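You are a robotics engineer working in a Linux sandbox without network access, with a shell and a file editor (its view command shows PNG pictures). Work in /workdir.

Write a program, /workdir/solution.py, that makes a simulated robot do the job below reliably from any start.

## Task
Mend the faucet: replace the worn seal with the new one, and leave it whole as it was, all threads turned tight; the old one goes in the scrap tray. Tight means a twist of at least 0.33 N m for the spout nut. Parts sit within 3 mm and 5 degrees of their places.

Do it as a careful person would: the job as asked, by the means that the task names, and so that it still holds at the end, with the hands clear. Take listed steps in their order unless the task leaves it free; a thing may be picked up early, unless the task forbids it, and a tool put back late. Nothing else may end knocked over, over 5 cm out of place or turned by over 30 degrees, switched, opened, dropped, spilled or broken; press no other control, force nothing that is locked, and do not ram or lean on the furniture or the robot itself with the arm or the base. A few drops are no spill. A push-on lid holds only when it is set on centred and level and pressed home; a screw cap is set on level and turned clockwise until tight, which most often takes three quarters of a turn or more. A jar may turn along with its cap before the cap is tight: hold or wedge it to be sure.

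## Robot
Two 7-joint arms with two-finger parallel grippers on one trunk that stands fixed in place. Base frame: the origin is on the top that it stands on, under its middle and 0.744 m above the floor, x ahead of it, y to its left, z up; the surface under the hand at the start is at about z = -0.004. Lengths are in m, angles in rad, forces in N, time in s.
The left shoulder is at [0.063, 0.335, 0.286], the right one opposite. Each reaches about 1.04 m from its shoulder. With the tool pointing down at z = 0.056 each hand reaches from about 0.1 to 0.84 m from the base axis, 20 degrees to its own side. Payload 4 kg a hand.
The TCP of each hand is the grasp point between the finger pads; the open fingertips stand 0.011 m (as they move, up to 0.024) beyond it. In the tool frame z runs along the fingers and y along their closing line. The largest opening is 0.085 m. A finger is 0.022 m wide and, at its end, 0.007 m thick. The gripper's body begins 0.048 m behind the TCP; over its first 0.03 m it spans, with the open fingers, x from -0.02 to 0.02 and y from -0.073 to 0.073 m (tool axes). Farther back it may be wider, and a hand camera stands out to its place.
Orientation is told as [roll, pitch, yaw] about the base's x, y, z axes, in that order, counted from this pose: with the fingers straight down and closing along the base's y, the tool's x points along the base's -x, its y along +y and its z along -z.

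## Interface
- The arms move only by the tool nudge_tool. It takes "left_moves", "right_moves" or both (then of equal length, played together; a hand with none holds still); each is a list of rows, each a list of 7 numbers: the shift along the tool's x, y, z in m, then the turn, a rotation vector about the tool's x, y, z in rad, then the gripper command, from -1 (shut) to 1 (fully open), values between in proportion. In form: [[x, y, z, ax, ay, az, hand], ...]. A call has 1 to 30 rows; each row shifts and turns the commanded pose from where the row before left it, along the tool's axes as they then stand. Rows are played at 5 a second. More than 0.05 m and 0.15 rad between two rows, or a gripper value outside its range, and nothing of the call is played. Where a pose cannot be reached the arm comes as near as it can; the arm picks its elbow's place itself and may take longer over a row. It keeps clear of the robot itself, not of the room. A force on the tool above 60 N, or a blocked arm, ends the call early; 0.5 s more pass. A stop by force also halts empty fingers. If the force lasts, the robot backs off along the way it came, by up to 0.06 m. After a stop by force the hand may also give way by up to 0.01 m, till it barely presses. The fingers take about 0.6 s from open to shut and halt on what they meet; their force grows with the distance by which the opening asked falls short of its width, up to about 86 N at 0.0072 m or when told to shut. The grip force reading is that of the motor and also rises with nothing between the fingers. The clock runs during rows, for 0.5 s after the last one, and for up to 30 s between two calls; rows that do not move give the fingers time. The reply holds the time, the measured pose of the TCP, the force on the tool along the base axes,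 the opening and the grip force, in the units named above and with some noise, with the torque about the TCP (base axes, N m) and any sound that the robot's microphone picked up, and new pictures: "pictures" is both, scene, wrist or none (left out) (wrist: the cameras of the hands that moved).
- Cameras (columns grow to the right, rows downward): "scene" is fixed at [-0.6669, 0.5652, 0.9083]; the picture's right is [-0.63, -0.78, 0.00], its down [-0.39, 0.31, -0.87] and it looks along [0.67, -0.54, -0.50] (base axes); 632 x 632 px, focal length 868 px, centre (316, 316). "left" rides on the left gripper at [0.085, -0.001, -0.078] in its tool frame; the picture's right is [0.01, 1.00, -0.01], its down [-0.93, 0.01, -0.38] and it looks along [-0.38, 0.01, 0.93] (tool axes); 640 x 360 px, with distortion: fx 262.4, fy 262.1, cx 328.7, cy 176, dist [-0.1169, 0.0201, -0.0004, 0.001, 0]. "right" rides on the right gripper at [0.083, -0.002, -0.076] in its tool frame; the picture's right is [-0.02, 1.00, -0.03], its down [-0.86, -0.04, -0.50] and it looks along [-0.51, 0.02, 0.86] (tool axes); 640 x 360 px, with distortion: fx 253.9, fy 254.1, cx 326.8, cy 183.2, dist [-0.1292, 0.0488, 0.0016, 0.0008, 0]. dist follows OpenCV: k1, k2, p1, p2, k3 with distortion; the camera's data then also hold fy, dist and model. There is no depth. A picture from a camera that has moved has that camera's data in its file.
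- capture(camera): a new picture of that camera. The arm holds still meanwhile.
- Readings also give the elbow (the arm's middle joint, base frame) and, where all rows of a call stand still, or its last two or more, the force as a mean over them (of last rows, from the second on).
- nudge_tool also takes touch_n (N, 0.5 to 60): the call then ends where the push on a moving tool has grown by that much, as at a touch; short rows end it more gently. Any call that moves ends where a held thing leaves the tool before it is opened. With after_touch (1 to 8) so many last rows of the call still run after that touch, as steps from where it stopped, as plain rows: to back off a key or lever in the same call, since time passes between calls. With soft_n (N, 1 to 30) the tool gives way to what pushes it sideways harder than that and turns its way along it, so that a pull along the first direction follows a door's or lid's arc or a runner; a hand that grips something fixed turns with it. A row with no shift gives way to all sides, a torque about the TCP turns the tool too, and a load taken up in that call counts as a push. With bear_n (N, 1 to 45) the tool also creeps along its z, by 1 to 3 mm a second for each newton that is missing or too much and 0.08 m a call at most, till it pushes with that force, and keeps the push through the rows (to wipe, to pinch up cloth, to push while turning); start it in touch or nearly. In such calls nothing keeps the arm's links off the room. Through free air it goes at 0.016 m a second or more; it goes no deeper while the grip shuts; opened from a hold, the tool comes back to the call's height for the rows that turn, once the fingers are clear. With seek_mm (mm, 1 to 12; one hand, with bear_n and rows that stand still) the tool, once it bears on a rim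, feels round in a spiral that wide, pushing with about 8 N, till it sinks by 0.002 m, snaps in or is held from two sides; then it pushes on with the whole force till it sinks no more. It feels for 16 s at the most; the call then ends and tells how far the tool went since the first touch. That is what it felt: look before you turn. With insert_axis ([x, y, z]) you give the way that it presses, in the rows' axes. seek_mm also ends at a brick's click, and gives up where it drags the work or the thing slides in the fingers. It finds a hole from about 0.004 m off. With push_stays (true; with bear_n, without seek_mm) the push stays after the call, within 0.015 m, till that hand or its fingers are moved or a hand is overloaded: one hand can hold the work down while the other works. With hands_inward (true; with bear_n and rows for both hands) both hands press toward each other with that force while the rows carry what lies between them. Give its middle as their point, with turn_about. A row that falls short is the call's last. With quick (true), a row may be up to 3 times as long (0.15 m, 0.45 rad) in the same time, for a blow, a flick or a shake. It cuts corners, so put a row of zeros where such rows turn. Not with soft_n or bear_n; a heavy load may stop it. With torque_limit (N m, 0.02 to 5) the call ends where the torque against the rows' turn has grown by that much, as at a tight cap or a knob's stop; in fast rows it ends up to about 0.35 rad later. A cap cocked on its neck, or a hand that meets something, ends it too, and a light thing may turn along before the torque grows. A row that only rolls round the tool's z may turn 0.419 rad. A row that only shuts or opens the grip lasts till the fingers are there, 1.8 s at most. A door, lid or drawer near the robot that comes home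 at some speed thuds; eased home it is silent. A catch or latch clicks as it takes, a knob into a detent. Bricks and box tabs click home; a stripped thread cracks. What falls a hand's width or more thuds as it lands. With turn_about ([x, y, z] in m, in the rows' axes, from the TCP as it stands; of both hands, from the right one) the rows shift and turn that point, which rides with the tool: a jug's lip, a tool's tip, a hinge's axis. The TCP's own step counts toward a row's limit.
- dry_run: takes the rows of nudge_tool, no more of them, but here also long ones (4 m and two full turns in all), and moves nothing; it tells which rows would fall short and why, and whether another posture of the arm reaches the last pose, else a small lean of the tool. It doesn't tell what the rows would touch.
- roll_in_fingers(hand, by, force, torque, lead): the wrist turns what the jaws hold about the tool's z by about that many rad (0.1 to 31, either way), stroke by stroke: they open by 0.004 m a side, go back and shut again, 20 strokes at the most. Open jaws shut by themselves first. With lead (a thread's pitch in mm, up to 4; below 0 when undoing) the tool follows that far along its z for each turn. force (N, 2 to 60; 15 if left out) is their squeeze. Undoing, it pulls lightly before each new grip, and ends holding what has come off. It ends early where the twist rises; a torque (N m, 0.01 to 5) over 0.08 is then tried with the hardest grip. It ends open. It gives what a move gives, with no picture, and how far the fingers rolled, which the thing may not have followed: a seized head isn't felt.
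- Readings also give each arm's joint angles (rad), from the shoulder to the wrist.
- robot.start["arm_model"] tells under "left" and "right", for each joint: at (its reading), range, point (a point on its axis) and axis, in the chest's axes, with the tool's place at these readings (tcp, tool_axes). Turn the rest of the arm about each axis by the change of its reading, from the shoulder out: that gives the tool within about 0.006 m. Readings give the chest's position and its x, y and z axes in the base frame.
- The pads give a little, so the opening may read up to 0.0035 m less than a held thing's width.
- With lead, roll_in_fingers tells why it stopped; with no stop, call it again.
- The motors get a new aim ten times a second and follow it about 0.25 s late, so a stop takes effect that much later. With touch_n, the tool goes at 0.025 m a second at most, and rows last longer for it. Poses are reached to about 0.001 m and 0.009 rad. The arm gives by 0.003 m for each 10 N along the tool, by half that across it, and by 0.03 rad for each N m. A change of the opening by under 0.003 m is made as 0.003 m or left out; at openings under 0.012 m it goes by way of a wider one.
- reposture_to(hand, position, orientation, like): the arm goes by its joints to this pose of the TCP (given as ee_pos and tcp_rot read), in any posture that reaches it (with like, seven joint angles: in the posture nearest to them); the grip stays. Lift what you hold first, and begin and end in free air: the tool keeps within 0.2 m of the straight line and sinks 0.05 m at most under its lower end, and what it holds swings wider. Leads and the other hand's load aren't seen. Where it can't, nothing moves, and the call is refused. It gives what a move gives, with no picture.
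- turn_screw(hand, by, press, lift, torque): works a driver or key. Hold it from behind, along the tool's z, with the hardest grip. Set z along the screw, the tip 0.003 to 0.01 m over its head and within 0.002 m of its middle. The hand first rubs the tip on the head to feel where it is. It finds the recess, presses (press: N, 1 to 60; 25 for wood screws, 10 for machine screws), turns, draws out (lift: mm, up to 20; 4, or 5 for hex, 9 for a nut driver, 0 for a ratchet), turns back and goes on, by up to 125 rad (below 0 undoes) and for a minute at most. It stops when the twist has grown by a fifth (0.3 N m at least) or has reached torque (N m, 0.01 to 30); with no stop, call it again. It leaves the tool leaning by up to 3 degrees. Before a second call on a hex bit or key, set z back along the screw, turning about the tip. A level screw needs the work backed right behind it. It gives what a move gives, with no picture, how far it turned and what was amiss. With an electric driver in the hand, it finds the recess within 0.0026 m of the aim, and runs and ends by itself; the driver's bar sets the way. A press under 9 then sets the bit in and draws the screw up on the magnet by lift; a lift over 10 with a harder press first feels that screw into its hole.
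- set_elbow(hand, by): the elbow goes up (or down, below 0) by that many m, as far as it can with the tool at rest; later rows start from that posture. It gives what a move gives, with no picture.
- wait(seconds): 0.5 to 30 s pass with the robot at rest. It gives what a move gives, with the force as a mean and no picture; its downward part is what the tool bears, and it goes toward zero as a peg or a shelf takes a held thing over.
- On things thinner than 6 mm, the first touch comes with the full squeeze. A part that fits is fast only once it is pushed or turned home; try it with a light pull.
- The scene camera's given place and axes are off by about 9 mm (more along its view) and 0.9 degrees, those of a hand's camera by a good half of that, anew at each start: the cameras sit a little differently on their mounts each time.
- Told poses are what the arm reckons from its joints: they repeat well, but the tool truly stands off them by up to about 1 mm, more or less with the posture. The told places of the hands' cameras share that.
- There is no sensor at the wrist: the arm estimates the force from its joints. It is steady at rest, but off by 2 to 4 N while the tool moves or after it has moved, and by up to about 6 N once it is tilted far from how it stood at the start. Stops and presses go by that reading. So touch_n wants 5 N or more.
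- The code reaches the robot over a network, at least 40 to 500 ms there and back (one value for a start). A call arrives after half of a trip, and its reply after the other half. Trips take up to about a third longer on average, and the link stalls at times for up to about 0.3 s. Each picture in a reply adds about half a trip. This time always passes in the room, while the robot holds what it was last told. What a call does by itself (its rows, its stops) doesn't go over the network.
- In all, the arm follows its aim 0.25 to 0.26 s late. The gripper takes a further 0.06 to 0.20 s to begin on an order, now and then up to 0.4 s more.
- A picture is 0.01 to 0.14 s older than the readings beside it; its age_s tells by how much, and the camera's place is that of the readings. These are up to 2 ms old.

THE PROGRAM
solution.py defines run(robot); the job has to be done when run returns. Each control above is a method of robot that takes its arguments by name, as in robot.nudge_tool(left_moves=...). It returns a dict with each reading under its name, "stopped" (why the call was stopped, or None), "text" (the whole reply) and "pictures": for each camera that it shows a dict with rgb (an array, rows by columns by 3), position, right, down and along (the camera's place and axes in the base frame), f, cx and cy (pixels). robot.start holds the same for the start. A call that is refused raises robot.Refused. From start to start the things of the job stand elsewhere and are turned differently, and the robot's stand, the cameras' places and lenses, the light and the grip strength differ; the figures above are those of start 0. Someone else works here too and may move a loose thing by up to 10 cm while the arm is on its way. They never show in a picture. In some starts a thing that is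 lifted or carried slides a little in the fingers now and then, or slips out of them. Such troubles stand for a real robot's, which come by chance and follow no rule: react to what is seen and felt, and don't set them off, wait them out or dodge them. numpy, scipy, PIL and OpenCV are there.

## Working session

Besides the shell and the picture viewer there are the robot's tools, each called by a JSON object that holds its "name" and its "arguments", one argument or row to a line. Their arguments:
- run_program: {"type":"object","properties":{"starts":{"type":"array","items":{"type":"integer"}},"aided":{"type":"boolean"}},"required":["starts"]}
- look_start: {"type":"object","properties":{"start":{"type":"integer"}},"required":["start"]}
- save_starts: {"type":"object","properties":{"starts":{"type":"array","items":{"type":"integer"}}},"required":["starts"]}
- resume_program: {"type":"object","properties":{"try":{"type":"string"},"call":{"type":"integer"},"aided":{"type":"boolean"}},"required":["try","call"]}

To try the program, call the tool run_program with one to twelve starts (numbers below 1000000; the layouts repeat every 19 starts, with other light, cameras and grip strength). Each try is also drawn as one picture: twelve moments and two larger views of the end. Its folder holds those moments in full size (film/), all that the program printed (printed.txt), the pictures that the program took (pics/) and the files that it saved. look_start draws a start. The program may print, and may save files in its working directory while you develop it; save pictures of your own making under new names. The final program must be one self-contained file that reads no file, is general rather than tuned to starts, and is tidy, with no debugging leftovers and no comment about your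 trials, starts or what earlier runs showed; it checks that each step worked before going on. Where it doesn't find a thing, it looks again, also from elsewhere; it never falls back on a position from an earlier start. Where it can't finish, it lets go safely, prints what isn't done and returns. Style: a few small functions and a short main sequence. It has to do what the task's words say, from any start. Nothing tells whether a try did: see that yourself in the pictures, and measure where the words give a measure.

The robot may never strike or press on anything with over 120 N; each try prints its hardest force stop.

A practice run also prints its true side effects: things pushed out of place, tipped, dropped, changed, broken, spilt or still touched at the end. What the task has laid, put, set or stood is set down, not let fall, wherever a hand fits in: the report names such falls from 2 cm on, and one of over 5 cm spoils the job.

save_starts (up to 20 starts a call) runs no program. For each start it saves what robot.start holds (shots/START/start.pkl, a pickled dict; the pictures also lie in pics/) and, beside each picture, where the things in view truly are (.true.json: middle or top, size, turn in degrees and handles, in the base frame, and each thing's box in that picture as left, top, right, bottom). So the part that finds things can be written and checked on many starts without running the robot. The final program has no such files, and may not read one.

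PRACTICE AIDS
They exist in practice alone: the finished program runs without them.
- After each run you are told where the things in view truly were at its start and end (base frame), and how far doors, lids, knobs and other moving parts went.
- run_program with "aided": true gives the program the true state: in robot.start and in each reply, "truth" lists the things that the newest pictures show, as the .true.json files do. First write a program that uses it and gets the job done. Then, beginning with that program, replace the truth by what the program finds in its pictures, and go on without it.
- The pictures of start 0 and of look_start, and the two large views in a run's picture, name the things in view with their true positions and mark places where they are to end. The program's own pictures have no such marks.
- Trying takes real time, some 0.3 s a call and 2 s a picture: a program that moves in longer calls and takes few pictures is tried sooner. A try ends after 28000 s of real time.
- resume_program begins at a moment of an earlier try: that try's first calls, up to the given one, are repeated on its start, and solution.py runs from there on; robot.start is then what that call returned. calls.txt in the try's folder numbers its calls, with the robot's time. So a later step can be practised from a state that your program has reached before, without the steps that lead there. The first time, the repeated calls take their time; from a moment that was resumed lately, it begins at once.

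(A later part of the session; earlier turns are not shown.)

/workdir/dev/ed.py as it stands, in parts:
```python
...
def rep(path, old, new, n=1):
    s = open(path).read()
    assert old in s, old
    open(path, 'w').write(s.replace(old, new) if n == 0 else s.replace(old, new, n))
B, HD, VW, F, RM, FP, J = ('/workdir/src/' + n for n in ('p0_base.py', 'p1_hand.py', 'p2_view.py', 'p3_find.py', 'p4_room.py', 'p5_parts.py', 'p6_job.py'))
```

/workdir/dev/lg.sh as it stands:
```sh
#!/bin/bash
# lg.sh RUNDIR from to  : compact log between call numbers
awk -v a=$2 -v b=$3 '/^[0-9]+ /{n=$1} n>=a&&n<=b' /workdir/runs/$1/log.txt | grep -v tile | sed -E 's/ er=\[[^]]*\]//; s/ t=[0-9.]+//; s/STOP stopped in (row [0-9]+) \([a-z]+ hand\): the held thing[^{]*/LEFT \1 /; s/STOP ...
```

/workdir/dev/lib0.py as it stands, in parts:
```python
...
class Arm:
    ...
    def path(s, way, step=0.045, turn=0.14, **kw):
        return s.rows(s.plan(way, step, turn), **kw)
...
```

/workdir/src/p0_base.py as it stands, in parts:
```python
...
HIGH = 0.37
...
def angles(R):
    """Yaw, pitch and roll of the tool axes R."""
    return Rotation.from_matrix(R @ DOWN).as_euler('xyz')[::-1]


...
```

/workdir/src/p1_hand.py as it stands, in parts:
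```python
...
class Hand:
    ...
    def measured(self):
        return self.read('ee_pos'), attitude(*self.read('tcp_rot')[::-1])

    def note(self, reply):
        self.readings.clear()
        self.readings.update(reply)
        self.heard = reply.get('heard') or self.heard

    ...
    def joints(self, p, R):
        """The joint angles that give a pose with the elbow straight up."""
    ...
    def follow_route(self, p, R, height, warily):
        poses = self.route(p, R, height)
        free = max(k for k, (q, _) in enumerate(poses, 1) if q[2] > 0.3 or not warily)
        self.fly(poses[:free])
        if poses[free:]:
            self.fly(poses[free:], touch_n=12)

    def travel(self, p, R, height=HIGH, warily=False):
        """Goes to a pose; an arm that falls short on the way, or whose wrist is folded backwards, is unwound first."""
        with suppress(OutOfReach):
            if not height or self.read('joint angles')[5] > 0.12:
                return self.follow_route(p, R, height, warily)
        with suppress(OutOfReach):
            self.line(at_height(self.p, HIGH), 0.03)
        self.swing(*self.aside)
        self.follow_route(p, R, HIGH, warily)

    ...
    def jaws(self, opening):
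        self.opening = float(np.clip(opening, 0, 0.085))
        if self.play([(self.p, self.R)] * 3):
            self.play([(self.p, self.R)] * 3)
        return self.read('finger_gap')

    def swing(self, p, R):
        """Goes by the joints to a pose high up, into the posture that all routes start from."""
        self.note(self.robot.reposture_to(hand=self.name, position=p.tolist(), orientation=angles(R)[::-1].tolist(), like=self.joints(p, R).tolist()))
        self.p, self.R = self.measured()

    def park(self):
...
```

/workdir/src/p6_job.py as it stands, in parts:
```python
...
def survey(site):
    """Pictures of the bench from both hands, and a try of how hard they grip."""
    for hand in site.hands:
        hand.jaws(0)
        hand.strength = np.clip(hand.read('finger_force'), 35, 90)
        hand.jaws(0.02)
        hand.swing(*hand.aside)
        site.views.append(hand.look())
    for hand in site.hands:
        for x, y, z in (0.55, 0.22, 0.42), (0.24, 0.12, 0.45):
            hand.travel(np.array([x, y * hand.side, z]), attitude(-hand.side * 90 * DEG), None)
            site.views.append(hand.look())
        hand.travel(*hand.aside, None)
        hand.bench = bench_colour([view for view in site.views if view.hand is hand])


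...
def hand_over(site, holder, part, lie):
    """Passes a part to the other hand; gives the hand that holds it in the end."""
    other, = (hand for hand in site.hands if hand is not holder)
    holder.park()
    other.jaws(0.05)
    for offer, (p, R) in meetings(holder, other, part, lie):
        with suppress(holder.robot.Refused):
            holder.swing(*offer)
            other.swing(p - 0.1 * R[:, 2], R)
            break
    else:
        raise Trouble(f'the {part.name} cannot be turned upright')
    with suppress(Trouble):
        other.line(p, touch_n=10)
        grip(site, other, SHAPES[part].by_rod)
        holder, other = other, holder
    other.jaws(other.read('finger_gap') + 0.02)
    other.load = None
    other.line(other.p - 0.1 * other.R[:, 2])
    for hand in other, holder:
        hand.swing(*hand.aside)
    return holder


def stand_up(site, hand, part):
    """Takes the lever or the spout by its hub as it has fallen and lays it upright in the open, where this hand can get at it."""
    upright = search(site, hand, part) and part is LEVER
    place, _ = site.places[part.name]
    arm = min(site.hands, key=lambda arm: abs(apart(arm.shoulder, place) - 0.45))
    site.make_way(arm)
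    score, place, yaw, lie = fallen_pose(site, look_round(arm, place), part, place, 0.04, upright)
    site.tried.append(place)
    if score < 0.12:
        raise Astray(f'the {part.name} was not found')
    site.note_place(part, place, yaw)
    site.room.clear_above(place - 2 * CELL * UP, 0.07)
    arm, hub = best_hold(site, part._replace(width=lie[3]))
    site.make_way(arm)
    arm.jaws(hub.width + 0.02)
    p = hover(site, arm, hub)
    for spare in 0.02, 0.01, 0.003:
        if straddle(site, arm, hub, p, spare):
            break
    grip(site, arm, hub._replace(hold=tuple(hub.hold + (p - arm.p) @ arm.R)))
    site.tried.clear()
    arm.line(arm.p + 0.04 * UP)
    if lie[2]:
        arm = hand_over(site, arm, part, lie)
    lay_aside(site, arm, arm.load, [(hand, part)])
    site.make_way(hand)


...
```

```bash
cd /workdir && cat src/p2_view.py src/p3_find.py src/p4_room.py src/p5_parts.py
```

```text
# ---------------------------------------------------------------- pictures

class View:
    """A hand camera's picture and where it was taken from."""

    def __init__(self, hand, picture):
        self.hand, self.rgb = hand, picture['rgb'].astype(np.float32)
        self.focal = np.array([picture['f'], picture.get('fy', picture['f'])])
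        self.middle = np.array([picture['cx'], picture['cy']])
        self.lens = picture.get('dist', np.zeros(5))
        self.told = np.array(picture['position']), np.column_stack([picture[k] for k in ('right', 'down', 'along')])

    def camera(self):
        place, axes = self.told
        return place + axes @ self.hand.mount[:3], axes @ Rotation.from_rotvec(self.hand.mount[3:]).as_matrix()

    def project(self, points):
        """Pixels of points; far outside the picture for points that the lens does not take in."""
        place, axes = self.camera()
        x, y, z = np.moveaxis((points - place) @ axes, -1, 0)
        x, y = x / np.maximum(z, 1e-4), y / np.maximum(z, 1e-4)
        k1, k2, p1, p2, k3 = self.lens
        r2 = x * x + y * y
        gain = 1 + r2 * (k1 + r2 * (k2 + r2 * k3)) + 2 * (p1 * y + p2 * x)
        pixels = np.stack([x * gain + p2 * r2, y * gain + p1 * r2], -1) * self.focal + self.middle
        seen = (r2 < 6) & (1 + r2 * (3 * k1 + r2 * (5 * k2 + 7 * r2 * k3)) > 0.2)
        return np.where(seen[..., None], pixels, -9999)

    def sample(self, points, image=None):
        """The picture's values at a grid of points, NaN outside the picture."""
        pixels = self.project(points).astype(np.float32)
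        return cv2.remap(self.rgb if image is None else image, pixels, None, cv2.INTER_LINEAR, borderValue=[np.nan] * 4)


def level_grid(centre, half, step):
    """A square of points round centre; the first index runs along x, the second along y."""
    ticks = np.arange(-round(half / step), round(half / step) + 1) * step
    return centre + np.stack([*np.meshgrid(ticks, ticks, indexing='ij'), np.zeros((len(ticks),) * 2)], -1)


def tint(rgb):
    """Log ratios of red and of blue to green, which shading hardly changes."""
    logs = np.log(rgb + 8)
    return logs[..., ::2] - logs[..., 1:2]


def disc(outer, inner=-1.0):
    """A round or ring-shaped mask, radii in cells."""
    ticks = np.arange(-int(outer), int(outer) + 1)
    radius = np.hypot(ticks, ticks[:, None])
    return ((radius <= outer) & (radius > inner)).astype(np.uint8)


def blur(image, cells):
    return cv2.GaussianBlur(image, (0, 0), cells)


def peak(score):
    return np.unravel_index(np.nanargmax(score), score.shape)


def best_places(grid, votes):
    for _ in range(3):
        place = grid[peak(votes)]
        best_places.votes = votes.max()
        yield place
        votes[apart(grid, place) < 0.05] = 0


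# ---------------------------------------------------------------- finding the faucet

def dot_likeness(view, grid, step):
    """How much each point of a level grid looks like the lever's red dot on its grey hub."""
    red, blue = np.moveaxis(np.nan_to_num(tint(view.sample(grid))), -1, 0)
    coloured = blur(np.maximum(red, np.abs(blue) - 0.1), 0.0015 / step)
    return blur(red, 0.0015 / step) - cv2.dilate(coloured, disc(0.009 / step, 0.007 / step))


def dot_candidates(views):
    """Places where most pictures agree on a red dot at the lever's height, best first."""
    grid = level_grid(at_height(BENCH, 0.192), 0.5, 0.0015)
    votes = sum(blur(cv2.dilate(dot_likeness(v, grid, 0.0015).clip(0.1, 0.4) - 0.1, disc(10)), 5) for v in views)
    return best_places(grid, votes)


def red_dot(view, near, reach):
    """Where a picture shows the red dot, level with a point and within reach of it, or None."""
    grid = level_grid(near, reach + 0.01, 0.0005)
    likeness = dot_likeness(view, grid, 0.0005) * (apart(grid, near) < reach)
    if likeness.max() < 0.15:
        return None
    centre = grid[peak(likeness)]
    for _ in range(2):
        patch = level_grid(centre, 0.007, 0.00025)
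        rgb = view.sample(patch)
        red = rgb[..., 0] - rgb[..., 1]
        red -= np.median(red[disc(28, 23) > 0])
        weight = (red / np.median(red[disc(28, 8) < disc(28)]) - 0.2).clip(0, 0.6) * disc(28)
        if not weight.sum() > 0:
            return None
        centre = np.tensordot(weight, patch) / weight.sum()
    return centre


def calibrate(views, dot, reach):
    """Fits the dot's place and the cameras' true seats on the hands; gives the dot and the views that agree."""
    seen = [(view, view.project(place)) for view in views if (place := red_dot(view, dot, reach)) is not None]
    hands = list(dict.fromkeys(view.hand for view in views))

    def misses(x):
        for hand, mount in zip(hands, x[3:].reshape(-1, 6)):
            hand.mount = mount * ([0.004] * 3 + [0.007] * 3)
        return [(view.project(dot + 0.02 * x[:3]) - pixel) / 0.5 for view, pixel in seen]

    fit = optimize.least_squares(lambda x: np.concatenate([np.arcsinh(np.ravel(misses(x)) / 2) * 2, x]), np.zeros(3 + 6 * len(hands)))
    calibrate.m = misses(fit.x)
    return dot + 0.02 * fit.x[:3], [view for (view, _), miss in zip(seen, misses(fit.x)) if np.linalg.norm(miss) < 5]


def rod_likeness(view, roots, ends, radius):
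    """How clearly the picture shows both sides of each of some straight rods."""
    line = roots[:, None] + (ends - roots)[:, None] * np.linspace(0, 1, 24)[:, None]
    across = np.cross((ends - roots)[:, None], line - view.camera()[0])
    across /= np.linalg.norm(across, axis=-1, keepdims=True)
    sides = []
    for side in across, -across:
        step = view.sample(line + (radius + 0.001) * side) - view.sample(line + (radius - 0.001) * side)
        sides.append(np.linalg.norm(step.reshape(len(line), 3, 8, 3).mean(2), axis=-1))
    return np.nan_to_num((sides[0] * sides[1]) ** 0.25).mean(1)


def rod_bearing(views, dot, rod, scale=0.97):
    """The direction in which the lever or the spout leaves the faucet's axis."""
    (near, low), (far, high), radius = rod
    bearings = np.arange(0, 360, 0.25) * DEG
    out = np.array([heading(b) for b in bearings])
    roots, ends = (dot + scale * (r * out + z * UP) for r, z in ((near, low), (far, high)))
    score = ndimage.gaussian_filter1d(sum(rod_likeness(v, roots, ends, scale * radius) for v in views), 4, mode='wrap')
    rod_bearing.score = score
    return bearings[score.argmax()]


# ---------------------------------------------------------------- free space

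def bench_colour(views):
    """The commonest warm colour in one camera's pictures of the bench."""
    rgb = np.concatenate([v.sample(level_grid(0.7 * BENCH, 0.3, 0.006), blur(v.rgb, 1.5)).reshape(-1, 3) for v in views])
    rgb = rgb[np.isfinite(rgb[:, 0])]
    tints = tint(rgb)
    counts, reds, blues = np.histogram2d(*tints[tints @ [1, -1] > 0.12].T, bins=120, range=[[-0.6, 0.6], [-0.9, 0.3]])
    i, j = peak(blur(counts, 2))
    rgb = rgb[np.linalg.norm(tints - [reds[i], blues[j]], axis=1) < 0.06]
    return np.median(rgb / (rgb[:, 1:2] + 1), axis=0) * (np.median(rgb[:, 1]) + 1)


def bare_bench(view):
    """1 where the picture shows a wide, smooth stretch of the bench's colour."""
    smooth = blur(view.rgb, 1.2)
    light = np.log((smooth[..., 1] + 8) / (view.hand.bench[1] + 8))
    alike = (np.linalg.norm(tint(smooth) - tint(view.hand.bench), axis=-1) < 0.1) & (np.abs(light + 0.1) < 0.7)
    even = cv2.morphologyEx(light, cv2.MORPH_GRADIENT, disc(2)) < 0.2
    _, labels, stats, _ = cv2.connectedComponentsWithStats(cv2.erode((alike & even).astype(np.uint8), disc(1.5)))
    return ((labels > 0) & (stats[labels, cv2.CC_STAT_AREA] > 5000)).astype(np.float32)


class Room:
    """What is in the way: the bulk that no line of sight to the bench has cut through, and known things as round-topped posts."""

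    def __init__(self, views, known):
        self.cells = np.stack(np.mgrid[-0.3:1.0:CELL, -0.9:0.9:CELL, 0:0.305:CELL], -1)
        self.known = known(self.cells)
        self.bulk = np.ones_like(self.known)
        self.posts = {}
        floors = self.carve(views)
        agreed = (floors > 0.9).sum(0) >= np.maximum(3, 0.4 * np.isfinite(floors).sum(0))
        self.bare = ndimage.distance_transform_edt(agreed) * CELL

    def carve(self, views):
        """Clears the lines of sight of some pictures; gives what each shows of the bare bench."""
        floors = []
        for view in views:
            bare = view.sample(self.cells.reshape(len(self.cells), -1, 3), bare_bench(view)).reshape(self.bulk.shape)
            self.bulk &= ~(bare > 0.9)
            floors.append(bare[..., 0])
        for level in range(1, self.bulk.shape[2]):
            below = self.bulk[..., level - 1]
            self.bulk[..., level] &= below if level % 2 else ndimage.binary_dilation(below)
        self.measure()
        return np.array(floors)

    def measure(self):
        solid = self.bulk | self.known
        self.space = (ndimage.distance_transform_edt(~solid) - ndimage.distance_transform_edt(solid)) * CELL

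    def clear_above(self, place, radius):
        self.bulk[(apart(self.cells, place) < radius) & (self.cells[..., 2] > place[2])] = False
        self.measure()

    def reserve(self, place, radius):
        self.bare = np.minimum(self.bare, apart(self.cells[..., 0, :], place) - radius)

    def bare_round(self, places):
        """How far the bench is bare round each place."""
        bare = ndimage.map_coordinates(self.bare, ((places - self.cells[0, 0, 0]) / CELL).T[:2], order=1)
        return np.minimum(bare, self.gaps(places))

    def gaps(self, points, ignoring=()):
        """How much room there is round each point."""
        flat = points.reshape(-1, 3)
        room = ndimage.map_coordinates(self.space, ((flat - self.cells[0, 0, 0]) / CELL).T, order=1, mode='nearest')
        over = flat[:, 2] - self.cells[0, 0, -1, 2]
        room = np.where(over > 0, np.hypot(room.clip(0), over), room)
        for name, (tops, radii) in self.posts.items():
            if name not in ignoring:
                tops = np.array(tops)
                distance = np.hypot(cdist(flat[:, :2], tops[:, :2]), (flat[:, 2:] - tops[:, 2]).clip(0))
                room = np.minimum(room, (distance - radii).min(1))
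        return room.reshape(points.shape[:-1])


# ---------------------------------------------------------------- finding loose things

def mean_over(image, mask):
    return cv2.filter2D(image, -1, mask / mask.sum())


def rim_likeness(rgb, step, rims):
    """How clearly each point of a picture on a level grid is the middle of round edges with these radii."""
    along_x, along_y = np.gradient(blur(np.log(rgb + 20), 0.0005 / step), step, axis=(0, 1))
    edges = np.nan_to_num(((along_x + 1j * along_y) ** 2).sum(-1))
    edges /= np.abs(edges) ** 0.75 + 1
    spokes = level_grid(0, 0.03, step) @ [1, 1j, 0]
    bands = [np.exp(-((np.abs(spokes) - radius) / 0.001) ** 2) for radius in rims]
    fits = [signal.fftconvolve(edges, band / band.sum() * np.exp(-2j * np.angle(spokes)), 'same').real.clip(0) for band in bands]
    return np.prod(fits, axis=0) ** (1 / len(rims)) / 25


def ring_likeness(rgb, step, rims, blues):
    """The likeness of two rims that have the right colour between them."""
    blue = mean_over(np.nan_to_num(tint(rgb)[..., 1]), disc(rims[1] / step, rims[0] / step))
    return rim_likeness(rgb, step, rims) * (blues[0] < blue) * (blue < blues[1])


def ring_middle(view, near, reach, rims, rises=(0,)):
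    """The likeliest middle of level round edges, within reach of a point and at one of some heights over it."""
    grids = np.array([level_grid(near + rise * UP, 0.04, 0.0003) for rise in rises])
    score = np.array([rim_likeness(view.sample(grid), 0.0003, rims) for grid in grids]) * (apart(grids, near) < reach)
    ring_middle.score = score.max()
    return grids[peak(score)]


def red_rectangles(view):
    """Middles and long directions of the tray-sized red patches in a picture."""
    grid = level_grid(BENCH + 0.015 * UP, 0.66, 0.003)
    mask = cv2.morphologyEx((tint(view.sample(grid))[..., 0] > RED).astype(np.uint8), cv2.MORPH_CLOSE, disc(2))
    for contour in cv2.findContours(mask, cv2.RETR_EXTERNAL, cv2.CHAIN_APPROX_SIMPLE)[0]:
        (column, row), sides, angle = cv2.minAreaRect(contour)
        short, long = 0.003 * np.sort(sides)
        if 0.06 < short < 0.115 and 0.08 < long < 0.14 and cv2.contourArea(cv2.convexHull(contour)) > 0.84 * np.prod(sides):
            yield grid[round(row), round(column)], (90 * (sides[0] > sides[1]) - angle) * DEG


def find_tray(views):
    """The middle and long direction of the red rectangle that most pictures agree on, or None."""
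    seen = np.array([[*place, angle] for view in views for place, angle in red_rectangles(view)])
    if not len(seen):
        return None
    seen = seen[max(cdist(seen[:, :2], seen[:, :2]) < 0.015, key=sum)]
    return np.median(seen[:, :3], axis=0), np.angle(np.exp(2j * seen[:, 3]).sum()) / 2


def blue_rings(views):
    """Places where most pictures agree on a blue ring on the bench, best first."""
    grid = level_grid(BENCH + 0.004 * UP, 0.66, 0.002)
    votes = 0
    for view in views:
        blue = (tint(view.sample(grid)) @ [-1, 1] > 0.45).astype(np.float32)
        hole, band, round_it = (mean_over(blue, mask) for mask in (disc(5), disc(13, 9), disc(20, 17)))
        votes += cv2.dilate((band - hole - round_it).clip(0) ** 2, disc(3))
    return best_places(grid, blur(votes, 2))


def greyness(view):
    """1 where a picture is as colourless as chrome, 0 where it is as warm as the bench."""
    warm = tint(view.hand.bench) @ [1, -1]
    return ((warm - tint(view.rgb) @ [1, -1]) / max(warm, 0.2)).clip(0, 1).astype(np.float32)


def outline_fits(views, grid, middles, halves):
    """For each yaw, likely places of a chrome part and how clearly both ends of all its spans show there. Span 3 is on its rod."""
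    greys = [(view, greyness(view)) for view in views]
    rods = sum(cv2.morphologyEx(np.nan_to_num(v.sample(grid + middles[3] * UP, grey)), cv2.MORPH_TOPHAT, disc(7)) for v, grey in greys)
    spots = grid.reshape(-1, 3)[np.argsort(blur(rods, 1), None)[-2500:]]
    beyond = halves * (0.15 + 0.002 / apart(halves, 0)[:, None])
    probes = np.concatenate([middles + end * (halves + outside * beyond) for outside in (-1, 1) for end in (-1, 1)])
    for yaw in np.arange(0, 360, 4) * DEG:
        turn = attitude(yaw) @ DOWN
        places = spots - at_height(turn @ middles[3], 0)
        seen = np.nan_to_num([v.sample(places[:, None] + probes @ turn.T, grey) for v, grey in greys])
        inside, outside = np.moveaxis(seen.reshape(len(views), len(places), 2, 2, -1), 2, 0)
        yield yaw, places, np.exp(np.log((inside - outside).clip(0).min(2).mean(0) + 0.03).mean(1))
```

```bash
cd /workdir && cat dev/dbg.py dev/e21.py dev/build.sh dev/lh.sh; ls runs | tail -30
```

```text
# ================= development wrapper =================
import pickle, inspect, traceback, time
np.set_printoptions(precision=3, suppress=True, linewidth=200)
def f1(v, k=1, n=1): return '[' + ' '.join(f'{x*k:.{n}f}' for x in v) + ']'
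class Spy:
    def __init__(s, robot):
        s.robot, s.start, s.Refused = robot, robot.start, robot.Refused
        s.out = open('log.txt', 'w'); s.n = 0; s.T = {}; s.pics = []; s.calls = []; s.last = robot.start; s.site = None
        s.truth(robot.start); s.T0 = dict(s.T)
        for h in 'right', 'left':
            if h in (robot.start.get('pictures') or {}): s.keep(h, robot.start, 'start')
    def log(s, *a): print(*a, file=s.out, flush=True)
    def pose(s, h): return np.array(s.last[h + '_ee_pos']), attitude(*np.array(s.last[h + '_tcp_rot'])[::-1])
    def keep(s, h, r, tag):
        s.pics.append(dict(tag=tag, n=s.n, hand=h, pic=r['pictures'][h], pose=s.pose(h), gap=s.last[h + '_finger_gap'], truth=list(s.T.values())))
    def truth(s, r):
        for t in r.get('truth') or []:
            if 'centre' not in t or 'tile' in t['name']: continue
            o = s.T.get(t['name']); s.T[t['name']] = t
            c = np.array(t['centre'])
            if o is None or np.abs(c - o['centre']).max() > 0.0003 or t.get('tilt') != o.get('tilt') or t.get('yaw') != o.get('yaw'):
                h = min(('left', 'right'), key=lambda h: np.linalg.norm(s.pose(h)[0] - c)); p, R = s.pose(h)
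                s.log('        *', t['name'], f1(c, 1e3, 0), 'yaw', t.get('yaw'), 'tilt', t.get('tilt'), *(('in', h[0], f1(R.T @ (c - p), 1e3)) if np.linalg.norm(c - p) < 0.07 else ()))
    def __getattr__(s, name):
        def call(**kw):
            fr = inspect.currentframe().f_back; names = []; part = ''
            while fr and fr.f_code.co_name not in ('run', 'mend'):
                names.append(fr.f_code.co_name)
                if hasattr(fr.f_locals.get('part'), 'name'): part = part or fr.f_locals['part'].name.replace('worn seal', 'worn').split()[-1]
                fr = fr.f_back
            tag = '/'.join(n for n in names[::-1] if n not in ('play', 'fly', '<lambda>', 'move', 'take', 'experiment')) + (':' + part if part else '')
            s.n += 1
            try: r = getattr(s.robot, name)(**kw)
            except Exception as e:
                s.log(s.n, tag, 'EXC', repr(e)); raise
            if name == 'capture':
                s.log(s.n, tag, 'pic', len(s.pics)); s.truth(r); s.keep(kw['camera'], r, tag) if kw['camera'] != 'scene' else 0; return r
            if name == 'dry_run': return r
            s.last = r
            h = kw.get('hand') or ('left' if 'left_moves' in kw else 'right')
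            H = [x for x in s.site.hands if x.name == h][0]; p, R = s.pose(h)
            opts = {k: v for k, v in kw.items() if not k.endswith('_moves') and name == 'nudge_tool'}
            ex = {k: v for k, v in r.items() if not k.startswith(('left_', 'right_', 'chest', 'stopped', 'left joints', 'right joints')) and k not in ('t', 'text', 'pictures', 'truth', 'arm_model')}
            s.calls.append(dict(n=s.n, tag=tag, name=name, hand=h, kw=kw, reply={k: v for k, v in r.items() if k != 'pictures'}, belief=(H.p, H.R)))
            s.log(s.n, f"t={r['t']} {tag} {h[0]} p={f1(p,1e3)} a={f1(angles(R),1/DEG,0)} e={f1(p-H.p,1e3)} er={f1(Rotation.from_matrix(R@H.R.T).as_rotvec(),1e3,0)} F={f1(r[h+'_force'],1,0)} Tz={r[h+'_ft_torque'][2]:.2f} g={r[h+'_finger_gap']*1e3:.1f}/{H.opening*1e3:.1f} ff={r[h+'_finger_force']:.1f}",
                  'q=' + f1(r[h + '_joint angles']) if 'travel' in tag else '', ('STOP ' + r['stopped'][:150]) if r['stopped'] else '', ex or '')
            s.truth(r)
            return r
        return call
    def verdict(s):
        T, T0 = s.T, s.T0
        if not T0: return
        out = []
        for n in 'faucet lever', 'trim dome', 'spout nut', 'slip ring', 'spout', 'new seal':
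            o = T0.get('worn seal' if n == 'new seal' else n)
            if o is None or n not in T: continue
            d = np.array(T[n]['centre']) - o['centre']
            out.append(f"{n.split()[-1]} {np.linalg.norm(d)*1e3:.0f}" + (f"/{(T[n]['yaw']-o['yaw']+90)%180-90:.0f}d" if n in ('faucet lever', 'spout') else ''))
        print(f"t={s.last['t']}", *out)
_init = Site.__init__
def _spied(self, robot):
    SPY.site = self; _init(self, robot)
Site.__init__ = _spied
_roomiest = Site.roomiest
def _logged(self, hand, poses, *a, **k):
    p, R = _roomiest(self, hand, poses, *a, **k)
    SPY.log('   roomiest', f1(p, 1e3, 0), f1(angles(R), 1 / DEG, 0), 'margin %.3f ease %.2f' % (self.margin(hand, p, R, *a), hand.ease(p, R)))
    return p, R
Site.roomiest = _logged
_recover = recover
def recover(site, part):
    import sys
    print(f'[{SPY.n}] astray {part.name}:', str(sys.exc_info()[1])[:60]); SPY.log('   ASTRAY', part.name, sys.exc_info()[1])
    _recover(site, part)
_sight = sight
def sight(site, view, part):
    r = _sight(site, view, part); p, yaws = site.places[part.name]; t = SPY.T.get(part.name)
    c = p + (0.039 if part is LEVER else 0.0797 if part is SPOUT else 0) * site.scale * heading(yaws[0])
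    SPY.log('   sighted', r, part.name, f1(p, 1e3), f'{yaws[0]/DEG:.1f}', *(('err', f1((c - t['centre'])[:2], 1e3)) if t else ()))
    return r
_search = search
def search(site, hand, part):
    r = _search(site, hand, part); t = SPY.T.get(part.name)
    SPY.log('   searched', part.name, f1(site.places[part.name][0], 1e3, 0), *(('true', f1(t['centre'], 1e3, 0)) if t else ()))
    return r
_fp = fallen_pose
def fallen_pose(site, views, part, *a):
    r = score, place, yaw, lie = _fp(site, views, part, *a); t = SPY.T.get(part.name); o, M = lying(part, lie)
    c = place + attitude(yaw) @ DOWN @ (o + M @ ((0.034, 0, 0.0205) if part is LEVER else (0.0735, 0, 0.0395))) * site.scale
    msg = 'fallen', f'{score:.2f}', f1(place, 1e3, 0), f'{yaw/DEG:.0f}', lie[2], *(('err', f1(c - t['centre'], 1e3, 0), t['tilt']) if t else ())
    SPY.log('  ', *msg); print(*msg[:2], *msg[4:])
    return r
_run = run
def run(robot):
    global SPY
    SPY = Spy(robot)
    try: (globals().get('experiment') or _run)(SPY)
    except Exception: print(traceback.format_exc()[-900:])
    SPY.verdict()
    site = SPY.site
    state = dict(foot=site.foot, scale=site.scale, yaws={k.name: v for k, v in site.yaws.items()}, mounts={h.name: h.mount for h in site.hands}, bench={h.name: getattr(h, 'bench', None) for h in site.hands}, work=site.hand.name)
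    SPY.log('state', state)
    pickle.dump(SPY.pics, open('views.pkl', 'wb')); pickle.dump(dict(calls=SPY.calls, state=state, T0=SPY.T0), open('calls.pkl', 'wb'))
_rm = ring_middle
def ring_middle(view, near, *a):
    c = _rm(view, near, *a); site = SPY.site; t = SPY.T.get('spout'); ex = ()
    if t:
        s = site.scale; out = heading(t['yaw'] * DEG); out = out * np.sign(out @ heading(site.yaws[SPOUT])); th = t['tilt'] * DEG
        ax = np.cos(th) * UP + np.sin(th) * out; o = np.cos(th) * out - np.sin(th) * UP
        tb = np.array(t['centre']) - s * 0.0735 * o - s * (0.1135 - 0.074) * ax
        ex = 'true', f1(tb + (s * 0.056 * ax if len(a) > 2 else 0) - site.foot, 1e3), t['tilt']
    SPY.log('   ring', 'top' if len(a) > 2 else 'bot', f1(c - site.foot, 1e3), 'moved', f1(c - near, 1e3), '%.2f' % ring_middle.score, *ex)
    return c
def experiment(robot):
    site = Site(robot); rng = np.random.default_rng()
    survey(site); dot = find_faucet(site); map_bench(site, dot); feel_bench(site, dot)
    hand, helper = site.hand, site.helper
    nearer = min(site.hands, key=lambda arm: apart(arm.shoulder, dot))
    def raw(h, poses, opens, **k):
        rows = []
        for (p, R), o in zip(poses, opens):
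            rows.append([*(h.R.T @ (p - h.p)), *turn_between(h.R, R), o / 0.0425 - 1]); h.p, h.R = p, R
        h.opening = opens[-1]
        h.note(robot.nudge_tool(**{h.name + '_moves': np.round(rows, 4).tolist()}, **k))
    def flick(site, h, part):
        g = float(h.read('finger_gap')) + 0.004
        h.line(h.p - 0.008 * UP)
        p = h.p + [*rng.normal(0, 0.004, 2), 0.025]
        raw(h, [(h.p, h.R), (p, h.R), (p + 0.01 * UP, h.R)] + [(p + 0.01 * UP, h.R)] * 6, [g] * 9)
    def once(how, put):
        done = []
        def f(site, h, part):
            if done: return put(site, h, part)
            done.append(1); how(site, h, part); raise Astray('injected')
        return f
    def midway(site, h, part):
        g = float(h.read('finger_gap')) + 0.005
        poses = h.route(*h.aside, HIGH)
        k = rng.integers(3, len(poses) - 4)
        if k > 20: h.play(poses[:k - 20]); poses = poses[k - 20:]; k = 20
        raw(h, poses[:k + 3] + [poses[k + 2]] * 6, [h.opening] * k + [g] * 9)
    move(site, nearer, LEVER, once(flick, lay_aside))
    move(site, nearer, DOME, lay_aside)
    move(site, hand, NUT, lay_aside)
    move(site, hand, RING, lay_aside)
    move(site, helper, SPOUT, once(midway, fit_spout))
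#!/bin/bash
# usage: dev/build.sh [extra files]  -> solution.py with the logging wrapper
cd /workdir && cat src/p*.py dev/dbg.py "$@" > solution.py && python3 -m py_compile solution.py && wc -l solution.py
#!/bin/bash
/workdir/dev/lg.sh $1 $2 $3 400 | grep -v "look_round" | sed -E 's/ q=\[[^]]*\]//; s/ Tz=[-0-9.]+//; s/faucet //g; s/stand_up\///; s/:(lever|spout)//; s/\/follow_route//; s/ e=\[[^]]*\]//' | cut -c1-${4:-190}
034_start124
034_start125
034_start127
034_start130
034_start131
035_start131
036_start133
036_start134
036_start135
036_start136
036_start137
036_start139
036_start141
036_start142
036_start143
036_start145
036_start147
036_start151
037_start135
037_start136
037_start137
037_start142
037_start145
037_start151
038_start135
038_start136
038_start137
038_start141
038_start147
038_start151
```

```bash
cd /workdir && for s in 137 147; do echo == $s; grep -n -i "oregano" runs/038_start$s/log.txt | head -20; done; cat dev/lg.sh; ls runs/038_start137
```

```text
== 137
9:        * jar of oregano [579 88 40] yaw 76.0 tilt 0
312:        * jar of oregano [635 143 13] yaw 140.0 tilt 91
== 147
9:        * jar of oregano [482 174 45] yaw 133.0 tilt 0
86:        * jar of oregano [491 250 19] yaw -37.0 tilt 90
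89:        * jar of oregano [492 250 18] yaw -38.0 tilt 91
237:        * jar of oregano [492 250 19] yaw -41.0 tilt 91 in l [-37.8 -2.5 38.3]
240:        * jar of oregano [500 242 18] yaw -49.0 tilt 91 in l [-48.2 -1.3 13.7]
#!/bin/bash
# lg.sh RUNDIR from to  : compact log between call numbers
awk -v a=$2 -v b=$3 '/^[0-9]+ /{n=$1} n>=a&&n<=b' /workdir/runs/$1/log.txt | grep -v tile | sed -E 's/ er=\[[^]]*\]//; s/ t=[0-9.]+//; s/STOP stopped in (row [0-9]+) \([a-z]+ hand\): the held thing[^{]*/LEFT \1 /; s/STOP stopped in (row [0-9]+) \([a-z]+ hand\): the force on the tool changed by as much as was asked.*(\{.*\})?$/TOUCH/; s/^ +\*/   */; s/\.0 / /g; s/ +$//' | awk '/^   \*/{printf " %s",$0;next}{printf "\n%s",$0}' | sed 's/  */ /g' | cut -c1-${4:-260}; echo
calls.pkl
calls.txt
film
film.png
log.txt
pics
printed.txt
solution.py
views.pkl
```

```bash
cd /workdir && dev/lh.sh 038_start147 66 90 230; echo ======; dev/lh.sh 038_start137 255 313 200
```

```text
66 pull_off/lift_off/grip/jaws l p=[284.4 140.6 229.6] a=[-6 -0 -0] F=[0 0 -2] g=32.0/20.3 ff=83.1
67 f/flick/line l p=[283.8 139.9 222.0] a=[-6 -0 0] F=[-1 2 1] g=32.0/20.3 ff=83.2 * lever [318 137 216] yaw -96 tilt 0 in l [-34.3 0.5 6.1]
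68 f/flick/raw l p=[280.5 132.7 256.5] a=[-6 -0 -0] F=[1 1 -2] g=35.6/36 ff=0 {'heard': 'thud'} * lever [629 128 9] yaw 98 tilt 169 * jar of oregano [491 250 19] yaw -37 tilt 90
 ASTRAY lever injected
69 recover/recover/let_go/jaws l p=[280.5 132.7 256.5] a=[-6 -0 -0] F=[1 1 -2] g=53.6/53.9 ff=0.1 * jar of oregano [492 250 18] yaw -38 tilt 91
70 recover/recover/let_go/line l p=[280.2 133.1 266.7] a=[-6 -0 -0] F=[-0 -2 -2] g=53.6/53.9 ff=0
71 pull_off/over_faucet/travel l p=[285 139.9 260.3] a=[-6 0 0] F=[0 1 -0] g=53.6/53.9 ff=0
72 pull_off/straddle/jaws l p=[285 139.9 260.3] a=[-6 0 -0] F=[0 1 -0] g=50.8/50 ff=0.1
73 pull_off/straddle/line l p=[284.6 140.1 229.4] a=[-6 0 0] F=[2 -2 2] g=50.8/50 ff=0.1
74 pull_off/straddle/sink l p=[284.9 139.9 199.9] a=[-6 0 0] F=[1 1 3] g=50.8/50 ff=0.1
75 pull_off/grip/jaws l p=[284.9 139.9 199.7] a=[-6 0 0] F=[1 1 3] g=20.5/20.3 ff=0.1
 ASTRAY lever the lever is not in the fingers
76 recover/recover/let_go/jaws l p=[284.9 139.9 199.7] a=[-6 0 0] F=[1 1 3] g=50.4/50 ff=0.1
77 recover/recover/let_go/line l p=[284.6 140.1 210.0] a=[-6 -0 -0] F=[-1 1 -2] g=50.8/50 ff=0.1
78 recover/recover/rise_clear/line l p=[284.3 140 240.1] a=[-6 -0 -0] F=[1 3 -2] g=50.8/50 ff=0
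 fallen 0.20 [315 220 -3] 252 0 err [-325 60 -2] 169
 searched lever [315 220 -3] true [629 128 9]
89 make_way/park/travel l p=[358.9 479.6 450.9] a=[-90 10 0] F=[-0 -0 -1] g=50.8/50 ff=0

======

255 straddle/line r p=[551 58.6 72.8] a=[-20 0 -0] F=[-0 -2 1] g=72.3/72.4 ff=0.1
256 straddle/sink r p=[551.4 58 42.4] a=[-20 0 -0] F=[-2 -0 1] g=72.3/72.4 ff=0.1
257 grip/jaws r p=[551.4 58 42.4] a=[-20 0 -0] F=[-2 -1 3] g=51.5/16.3 ff=57 * spout [488 93 9] yaw 159 tilt 90
258 line r p=[550.9 57.8 82.5] a=[-20 -0 -0] F=[-0 -2 -2] g=51.5/16.3 ff=57.7 * spout [487 93 49] yaw 159 tilt 90
259 hand_over/park/travel r p=[463.9 -328 424.2] a=[171 -0 -0] F=[1 -1 -0] g=51.5/16.3 ff=57.7 * spout [533 -351 391] yaw -10 tilt 90
260 hand_over/park/travel r p=[360.4 -480.5 450.1] a=[90 10 -0] F=[1 1 -1] g=51.5/16.3 ff=57.3 * spout [349 -557 430] yaw -91 tilt 90
261 hand_over/jaws l p=[360.1 479.8 450.1] a=[-90 10 -0] F=[-0 0 -0] g=49.9/50 ff=0 * spout [349 -557 429] yaw -91 tilt 90
262 hand_over/swing r p=[462.5 -31.1 415.6] a=[-30 0 45] F=[0 -1 2] g=51.5/16.3 ff=57.4 * spout [416 32 400] yaw 146 tilt 45
263 hand_over/swing l p=[458.3 97.5 480.4] a=[147 3 45] F=[2 0 -0] g=49.9/50 ff=0.1
264 hand_over/line l p=[422 36.5 410.0] a=[147 3 45] F=[3 -1 0] g=49.9/50 ff=0
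265 hand_over/grip/jaws l p=[422.3 36.8 409.7] a=[147 3 45] F=[4 1 0] g=17.3/0 ff=57.5 * spout [415 31 401] yaw 146 tilt 45 in l [-3.4 0.3 12.3]
266 hand_over/jaws r p=[462.1 -31.6 416.1] a=[-30 0 45] F=[0 -2 2] g=72.0/71.5 ff=0.1
267 hand_over/line r p=[426.3 -92.7 487.1] a=[-30 0 45] F=[-2 -3 2] g=72.0/71.5 ff=0.1
268 hand_over/swing r p=[359.8 -480.2 450.3] a=[90 10 0] F=[-1 -1 1] g=72.0/71.5 ff=0.1
269 hand_over/swing l p=[360.1 480.7 449.9] a=[-90 10 -0] F=[1 -0 -3] g=17.3/0 ff=57.8 * spout [360 481 433] yaw -91 tilt 12 in l [-2.6 -0 16.7]
 roomiest [106 -128 30] [70 11 0] margin 0.027 ease 0.17
270 lay_aside/descend/travel l p=[123.4 -79.9 331.1] a=[70 1 -0] F=[0 1 -4] g=17.3/0 ff=57.8 * spout [124 -79 315] yaw 69 tilt 4 in l [-1.4 -0.2 16.1]
271 lay_aside/descend/travel l p=[107 -128.9 64.7] a=[70 11 -0] F=[1 -0 -2] g=17.3/0 ff=57.5 * spout [107 -130 48] yaw 69 tilt 13 in l [-2.1 -0.3 16.6]
272 lay_aside/sink l p=[106.6 -129 39.1] a=[70 11 -0] F=[-0 -1 -2] g=17.3/0 ff=57.7 TOUCH * spout [107 -130 23] yaw 69 tilt 12 in l [-2.2 -0.6 16.0]
273 lay_aside/let_go/jaws l p=[107 -128.9 39.1] a=[70 11 -0] F=[0 -1 -1] g=30.1/29.8 ff=0.1 * spout [108 -129 20] yaw 69 tilt 10 in l [-3.8 -0.8 18.7]
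274 lay_aside/let_go/line l p=[107.2 -128.7 99.2] a=[70 11 -0] F=[-1 1 1] g=30.1/29.8 ff=0.1
275 pick_up/jaws l p=[106.8 -129 99.3] a=[70 11 -0] F=[-1 1 1] g=85.1/85 ff=0.1
 roomiest [106 -128 30] [70 11 0] margin 0.027 ease 0.17
276 pick_up/hover/descend/travel l p=[106.2 -128.1 90.2] a=[70 11 -0] F=[-0 -1 -0] g=85.1/85 ff=0.1
277 pick_up/look pic 41
 sighted True spout [81.5 -200 -8.5] 70 err [-1 -0.9]
278 pick_up/travel l p=[107.4 -128.1 70.6] a=[70 11 0] F=[2 0 -0] g=85.1/85 ff=0.1
279 pick_up/straddle/jaws l p=[107.5 -128 70.6] a=[70 11 -0] F=[2 0 0] g=37.8/37.8 ff=0.1
280 pick_up/straddle/line l p=[108 -128.7 60.3] a=[70 11 0] F=[1 -0 0] g=37.8/37.8 ff=0
281 pick_up/straddle/sink l p=[107.8 -128.7 30.0] a=[70 11 0] F=[0 1 0] g=37.8/37.8 ff=0
282 pick_up/grip/jaws l p=[107.8 -128.6 30.2] a=[70 11 -0] F=[-0 1 2] g=17.3/0 ff=58
283 pick_up/line l p=[108.1 -128.5 70.1] a=[70 11 0] F=[0 -1 -3] g=17.3/0 ff=58.1 * spout [108 -129 60] yaw 69 tilt 10 in l [-1.4 -0.1 10.0]
284 f/fit_spout/over_faucet/travel l p=[293.9 -101.1 262.2] a=[66 0 -0] F=[1 -0 -2] g=17.3/0 ff=57.5 * spout [295 -100 252] yaw 65 tilt 1 in l [-1.5 -0.5 10.2]
285 f/fit_spout/aim_spout/look pic 42
 ring top [0 1.5 272.7] moved [0 1.5 3.0] 0.55 true [-0.1 1.1 277.1] 1
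 ring bot [0.6 1.5 223.1] moved [0.6 0 0.0] 0.47 true [-0.5 0.2 224.7] 1
286 f/fit_spout/aim_spout/travel l p=[293.7 -102.9 230.9] a=[65 0 -0] F=[-0 0 -3] g=17.3/0 ff=57.5 * spout [294 -102 220] yaw 65 tilt 1 in l [-1 0.1 10.9]
287 f/fit_spout/aim_spout/look pic 43 * spout [294 -102 221] yaw 65 tilt 1 in l [-1 0.1 9.9]
 ring top [-1.2 0 241.6] moved [-1.2 0 0.0] 0.56 true [-1.1 -0.9 246.1] 1
 ring bot [-0.3 0 192.0] moved [0.9 0 0.0] 0.50 true [-1.5 -1.8 193.7] 1
288 f/fit_spout/aim_spout/travel l p=[293.7 -103.1 226.3] a=[66 1 -0] F=[-0 -0 -2] g=17.3/0 ff=57.7 * spout [294 -102 216] yaw 65 tilt 1 in l [-1.3 0.2 10.3]
289 f/fit_spout/aim_spout/look pic 44
 ring top [-1.2 -0.6 237.9] moved [-1.2 -0.6 1.0] 0.54 true [-1.1 -0.9 241.1] 1
 ring bot [-0.6 -0.9 188.3] moved [0.6 -0.3 0.0] 0.48 true [-1.5 -1.8 188.7] 1
290 f/fit_spout/aim_spout/travel l p=[294.4 -102.1 216.5] a=[66 1 -0] F=[0 -0 -2] g=17.3/0 ff=58.2 * spout [295 -101 206] yaw 65 tilt 1 in l [-1.4 -0 10.5]
291 f/fit_spout/sink l p=[294.9 -101.8 172.0] a=[66 1 -0] F=[0 0 -2] g=17.3/0 ff=58.2 * spout [295 -101 162] yaw 65 tilt 1 in l [-0.9 0.3 10.0]
292 f/fit_spout/look pic 45
 ring top [0 0 183.5] moved [0 0 0.0] 0.69 true [-0.1 0.1 187.1] 1
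293 f/fit_spout/sink l p=[294.1 -101.9 108.3] a=[66 1 -0] F=[0 2 -0] g=17.3/0 ff=57.6 TOUCH * spout [294 -101 98] yaw 66 tilt 1 in l [-1 0.5 10.3]
294 f/fit_spout/let_go/jaws l p=[294.2 -102 108.3] a=[66 1 -0] F=[1 1 1] g=30.1/29.8 ff=0.1 * spout [294 -100 96] yaw 66 tilt 2 in l [-2 1.1 12.3]
295 f/fit_spout/let_go/line l p=[294.5 -102.2 153.4] a=[66 1 -0] F=[1 1 -2] g=30.1/29.8 ff=0.1
296 rise_clear/line l p=[294.2 -102.1 239.9] a=[66 1 -0] F=[0 0 -2] g=30.1/29.8 ff=0
state {'foot': array([ 0.266, -0.163, -0.008]), 'scale': np.float64(0.9364174106983395), 'yaws': {'lever': np.float64(6.1086523819801535), 'spout': np.float64(1.1475539831862718), 'trim dome': np.floa
```

```bash
cd /workdir && sed -n 300,316p runs/038_start137/log.txt | cut -c1-230; echo; grep -n "ASTRAY\|EXC\|fallen\|searched\|leaflet" runs/038_start135/log.txt | cut -c1-200
```

```text
226 t=538.5 pull_off/lift_off/line:spout l p=[293.3 -101.2 234.2] a=[66 -0 0] e=[-0.5 0.1 -0.2] er=[3 2 -1] F=[-1 -1 -3] Tz=-0.13 g=17.3/0.0 ff=58.0   
        * spout [293 -100 219] yaw 66.0 tilt 2 in l [-0.9 0.7 15.2]
227 t=539.2 pull_off/lift_off/line:spout l p=[293.5 -101.0 234.2] a=[66 -0 0] e=[-0.3 0.2 -0.3] er=[2 2 -0] F=[-1 -1 -3] Tz=-0.13 g=17.3/0.0 ff=57.9   
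        * spout [294 -100 219] yaw 66.0 tilt 1 in l [-1.1 -0.1 15.2]
228 t=540.4 pull_off/lift_off/grip/jaws:spout l p=[293.5 -101.0 234.1] a=[66 -0 0] e=[-0.2 0.1 -0.3] er=[2 2 -0] F=[-1 -1 -3] Tz=-0.13 g=17.3/0.0 ff=57.5   
229 t=544.5 f/midway/raw:spout l p=[402.0 49.9 392.4] a=[123 -0 0] e=[0.3 -0.2 0.0] er=[-1 5 -3] F=[-0 0 -0] Tz=-0.12 g=22.1/22.3 ff=0.0   {'heard': 'thud'}
        * spout [488 93 9] yaw 160.0 tilt 90
        * faucet lever [424 22 2] yaw 137.0 tilt 27
   ASTRAY spout injected
230 t=545.9 recover/recover/let_go/jaws:spout l p=[401.9 49.9 392.4] a=[123 -0 0] e=[0.2 -0.2 0.0] er=[-1 5 -3] F=[-0 0 -0] Tz=-0.12 g=39.0/38.7 ff=0.0   
231 t=546.7 recover/recover/let_go/line:spout l p=[402.0 50.0 402.1] a=[123 -0 0] e=[0.3 -0.1 -0.3] er=[-1 5 -3] F=[0 1 -1] Tz=-0.03 g=39.0/38.7 ff=0.0   
232 t=549.8 stand_up/search/search/look_round/travel/follow_route:spout l p=[465.7 36.4 369.6] a=[-171 -0 0] e=[0.9 -0.2 -0.4] er=[-1 7 4] F=[1 -0 -1] Tz=-0.12 g=39.0/38.7 ff=0.1 q=[0.4 0.5 -0.5 1.0 0.2 1.6 -0.9]  
        * jar of oregano [635 143 13] yaw 140.0 tilt 91
233 stand_up/search/search/look_round/look:spout pic 33
234 t=553.9 stand_up/search/search/look_round/travel/follow_route:spout l p=[434.1 73.1 369.9] a=[-80 0 0] e=[0.1 0.2 -0.1] er=[0 0 -1] F=[0 0 0] Tz=0.00 g=39.0/38.7 ff=0.1 q=[0.5 0.3 -0.1 1.2 0.0 1.6 -2.4]  
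235 stand_up/search/search/look_round/look:spout pic 34
236 t=560.5 stand_up/search/search/look_round/travel/follow_route:spout l p=[376.4 3.9 370.1] a=[53 0 -0] e=[0.9 0.1 0.1] er=[-3 -0 -5] F=[1 -1 -1] Tz=0.05 g=39.0/38.7 ff=0.1 q=[0.2 0.5 -1.0 1.2 0.4 1.6 1.1]  

8:        * leaflet [520 -89 130] yaw -93.0 tilt 0
83:        * leaflet [528 -89 130] yaw -94.0 tilt 0
84:   ASTRAY faucet lever injected
92:   ASTRAY faucet lever the faucet lever is not in the fingers
105:   fallen 0.27 [433 23 -6] 76 -90 err [13 -6 -2] 90
106:   searched faucet lever [433 23 -6] true [420 63 8]
117:   fallen 0.39 [433 23 -6] 80 -90 err [10 -5 -2] 90
124:        * leaflet [535 -91 130] yaw -96.0 tilt 0
126:        * leaflet [537 -92 130] yaw -96.0 tilt 0
150:   ASTRAY faucet lever the faucet lever is not in the fingers
165:   fallen 0.34 [447 20 -6] 80 -90 err [12 -4 -2] 90
166:   searched faucet lever [447 20 -6] true [433 58 8]
177:   fallen 0.48 [446 21 -6] 80 -90 err [10 -3 -2] 90
184:        * leaflet [544 -94 130] yaw -97.0 tilt 0
187:        * leaflet [547 -94 130] yaw -98.0 tilt 0
208:   ASTRAY faucet lever the faucet lever is not in the fingers
223:   fallen 0.33 [459 22 -6] 84 -90 err [11 -2 -2] 90
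224:   searched faucet lever [459 22 -6] true [443 58 8]
235:   fallen 0.43 [459 21 -6] 84 -90 err [11 -2 -2] 90
243:        * leaflet [555 -97 130] yaw -98.0 tilt 0
245:        * leaflet [557 -97 130] yaw -99.0 tilt 0
269:        * leaflet [559 -98 130] yaw -99.0 tilt 0
270:   ASTRAY faucet lever the faucet lever is not in the fingers
283:   fallen 0.39 [477 21 -6] 84 -90 err [11 -6 -2] 90
284:   searched faucet lever [477 21 -6] true [461 61 8]
295:   fallen 0.48 [477 22 -6] 84 -90 err [11 -5 -2] 90
303:        * leaflet [567 -101 130] yaw -101.0 tilt 0
305:        * leaflet [569 -102 130] yaw -101.0 tilt 0
314:        * leaflet [576 -105 130] yaw -103.0 tilt 0
365:   ASTRAY faucet lever the faucet lever is not in the fingers
378:   fallen 0.37 [347 273 -6] 296 180 err [4 -1 -2] 90
379:   searched faucet lever [347 273 -6] true [358 243 8]
390:   fallen 0.47 [344 271 -6] 312 90 err [2 -3 -2] 90
589:   ASTRAY spout injected
601:   fallen 0.17 [700 324 -6] 196 90 err [4 1 -2] 90
602:   searched spout [700 324 -6] true [623 314 14]
606:        * leaflet [670 696 130] yaw -95.0 tilt 0
613:   fallen 0.67 [699 320 -6] 196 90 err [4 -3 -2] 90
617:        * leaflet [576 -105 130] yaw -103.0 tilt 0
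619:        * leaflet [670 696 130] yaw -95.0 tilt 0
620:        * leaflet [576 -105 130] yaw -103.0 tilt 0
622:        * leaflet [670 696 130] yaw -95.0 tilt 0
623:        * leaflet [576 -105 130] yaw -103.0 tilt 0
625:        * leaflet [670 696 130] yaw -95.0 tilt 0
626:        * leaflet [576 -105 130] yaw -103.0 tilt 0
628:        * leaflet [670 696 130] yaw -95.0 tilt 0
629:        * leaflet [576 -105 130] yaw -103.0 tilt 0
632:        * leaflet [670 696 130] yaw -95.0 tilt 0
633:        * leaflet [576 -105 130] yaw -103.0 tilt 0
636:        * leaflet [670 696 130] yaw -95.0 tilt 0
637:        * leaflet [576 -105 130] yaw -103.0 tilt 0
654:465 stand_up/hand_over/swing:spout EXC Refused('it found no way there; nothing moved')
```

```bash
cd /workdir && cp -r src old/src_ctx8a && cat dev/ed.py && python3 - <<'E'
import sys; sys.path.insert(0,'dev')
from ed import *
rep(HD, '''        """Goes by the joints to a pose high up, into the posture that all routes start from."""
        self.note(self.robot.reposture_to(hand=self.name, position=p.tolist(), orientation=angles(R)[::-1].tolist(), like=self.joints(p, R).tolist()))
        self.p, self.R = self.measured()
''', '''        """Goes by the joints to a pose high up, into the posture that all routes start from; tells whether there was a way."""
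        try:
            self.note(self.robot.reposture_to(hand=self.name, position=p.tolist(), orientation=angles(R)[::-1].tolist(),
                                              like=self.joints(p, R).tolist()))
        except self.robot.Refused:
            return False
        self.p, self.R = self.measured()
        return True

    def swing_aside(self):
        if not self.swing(*self.aside):
            self.follow_route(*self.aside, HIGH, False)
''')
rep(HD, '''        self.swing(*self.aside)
        self.follow_route(p, R, HIGH, warily)''', '''        self.swing_aside()
        self.follow_route(p, R, HIGH, warily)''')
rep(J, '''        hand.jaws(0.02)
        hand.swing(*hand.aside)''', '''        hand.jaws(0.02)
        hand.swing_aside()''')
rep(J, '''        with suppress(holder.robot.Refused):
            holder.swing(*offer)
            other.swing(p - 0.1 * R[:, 2], R)
            break
''', '''        if holder.swing(*offer) and other.swing(p - 0.1 * R[:, 2], R):
            break
''')
rep(J, '''    for hand in other, holder:
        hand.swing(*hand.aside)
''', '''    other.swing_aside()
    holder.swing_aside()
''')
rep(J, 'if score < 0.12:', 'if score < 0.22:')
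E
dev/build.sh
```

```text
def sub(path, a, b, new):
    s = open(path).read()
    i = s.index(a); j = s.index(b, i) if b else len(s)
    open(path, 'w').write(s[:i] + new + s[j:])
def rep(path, old, new, n=1):
    s = open(path).read()
    assert old in s, old
    open(path, 'w').write(s.replace(old, new) if n == 0 else s.replace(old, new, n))
B, HD, VW, F, RM, FP, J = ('/workdir/src/' + n for n in ('p0_base.py', 'p1_hand.py', 'p2_view.py', 'p3_find.py', 'p4_room.py', 'p5_parts.py', 'p6_job.py'))
1454 solution.py
```

```bash
cd /workdir && grep -n "swing_aside\|score < 0.22" solution.py && grep -c "def experiment" solution.py; ls runs | tail -3
```

```text
226:        self.swing_aside()
264:    def swing_aside(self):
660:        hand.swing_aside()
1224:    other.swing_aside()
1225:    holder.swing_aside()
1237:    if score < 0.22:
0
038_start141
038_start147
038_start151
```

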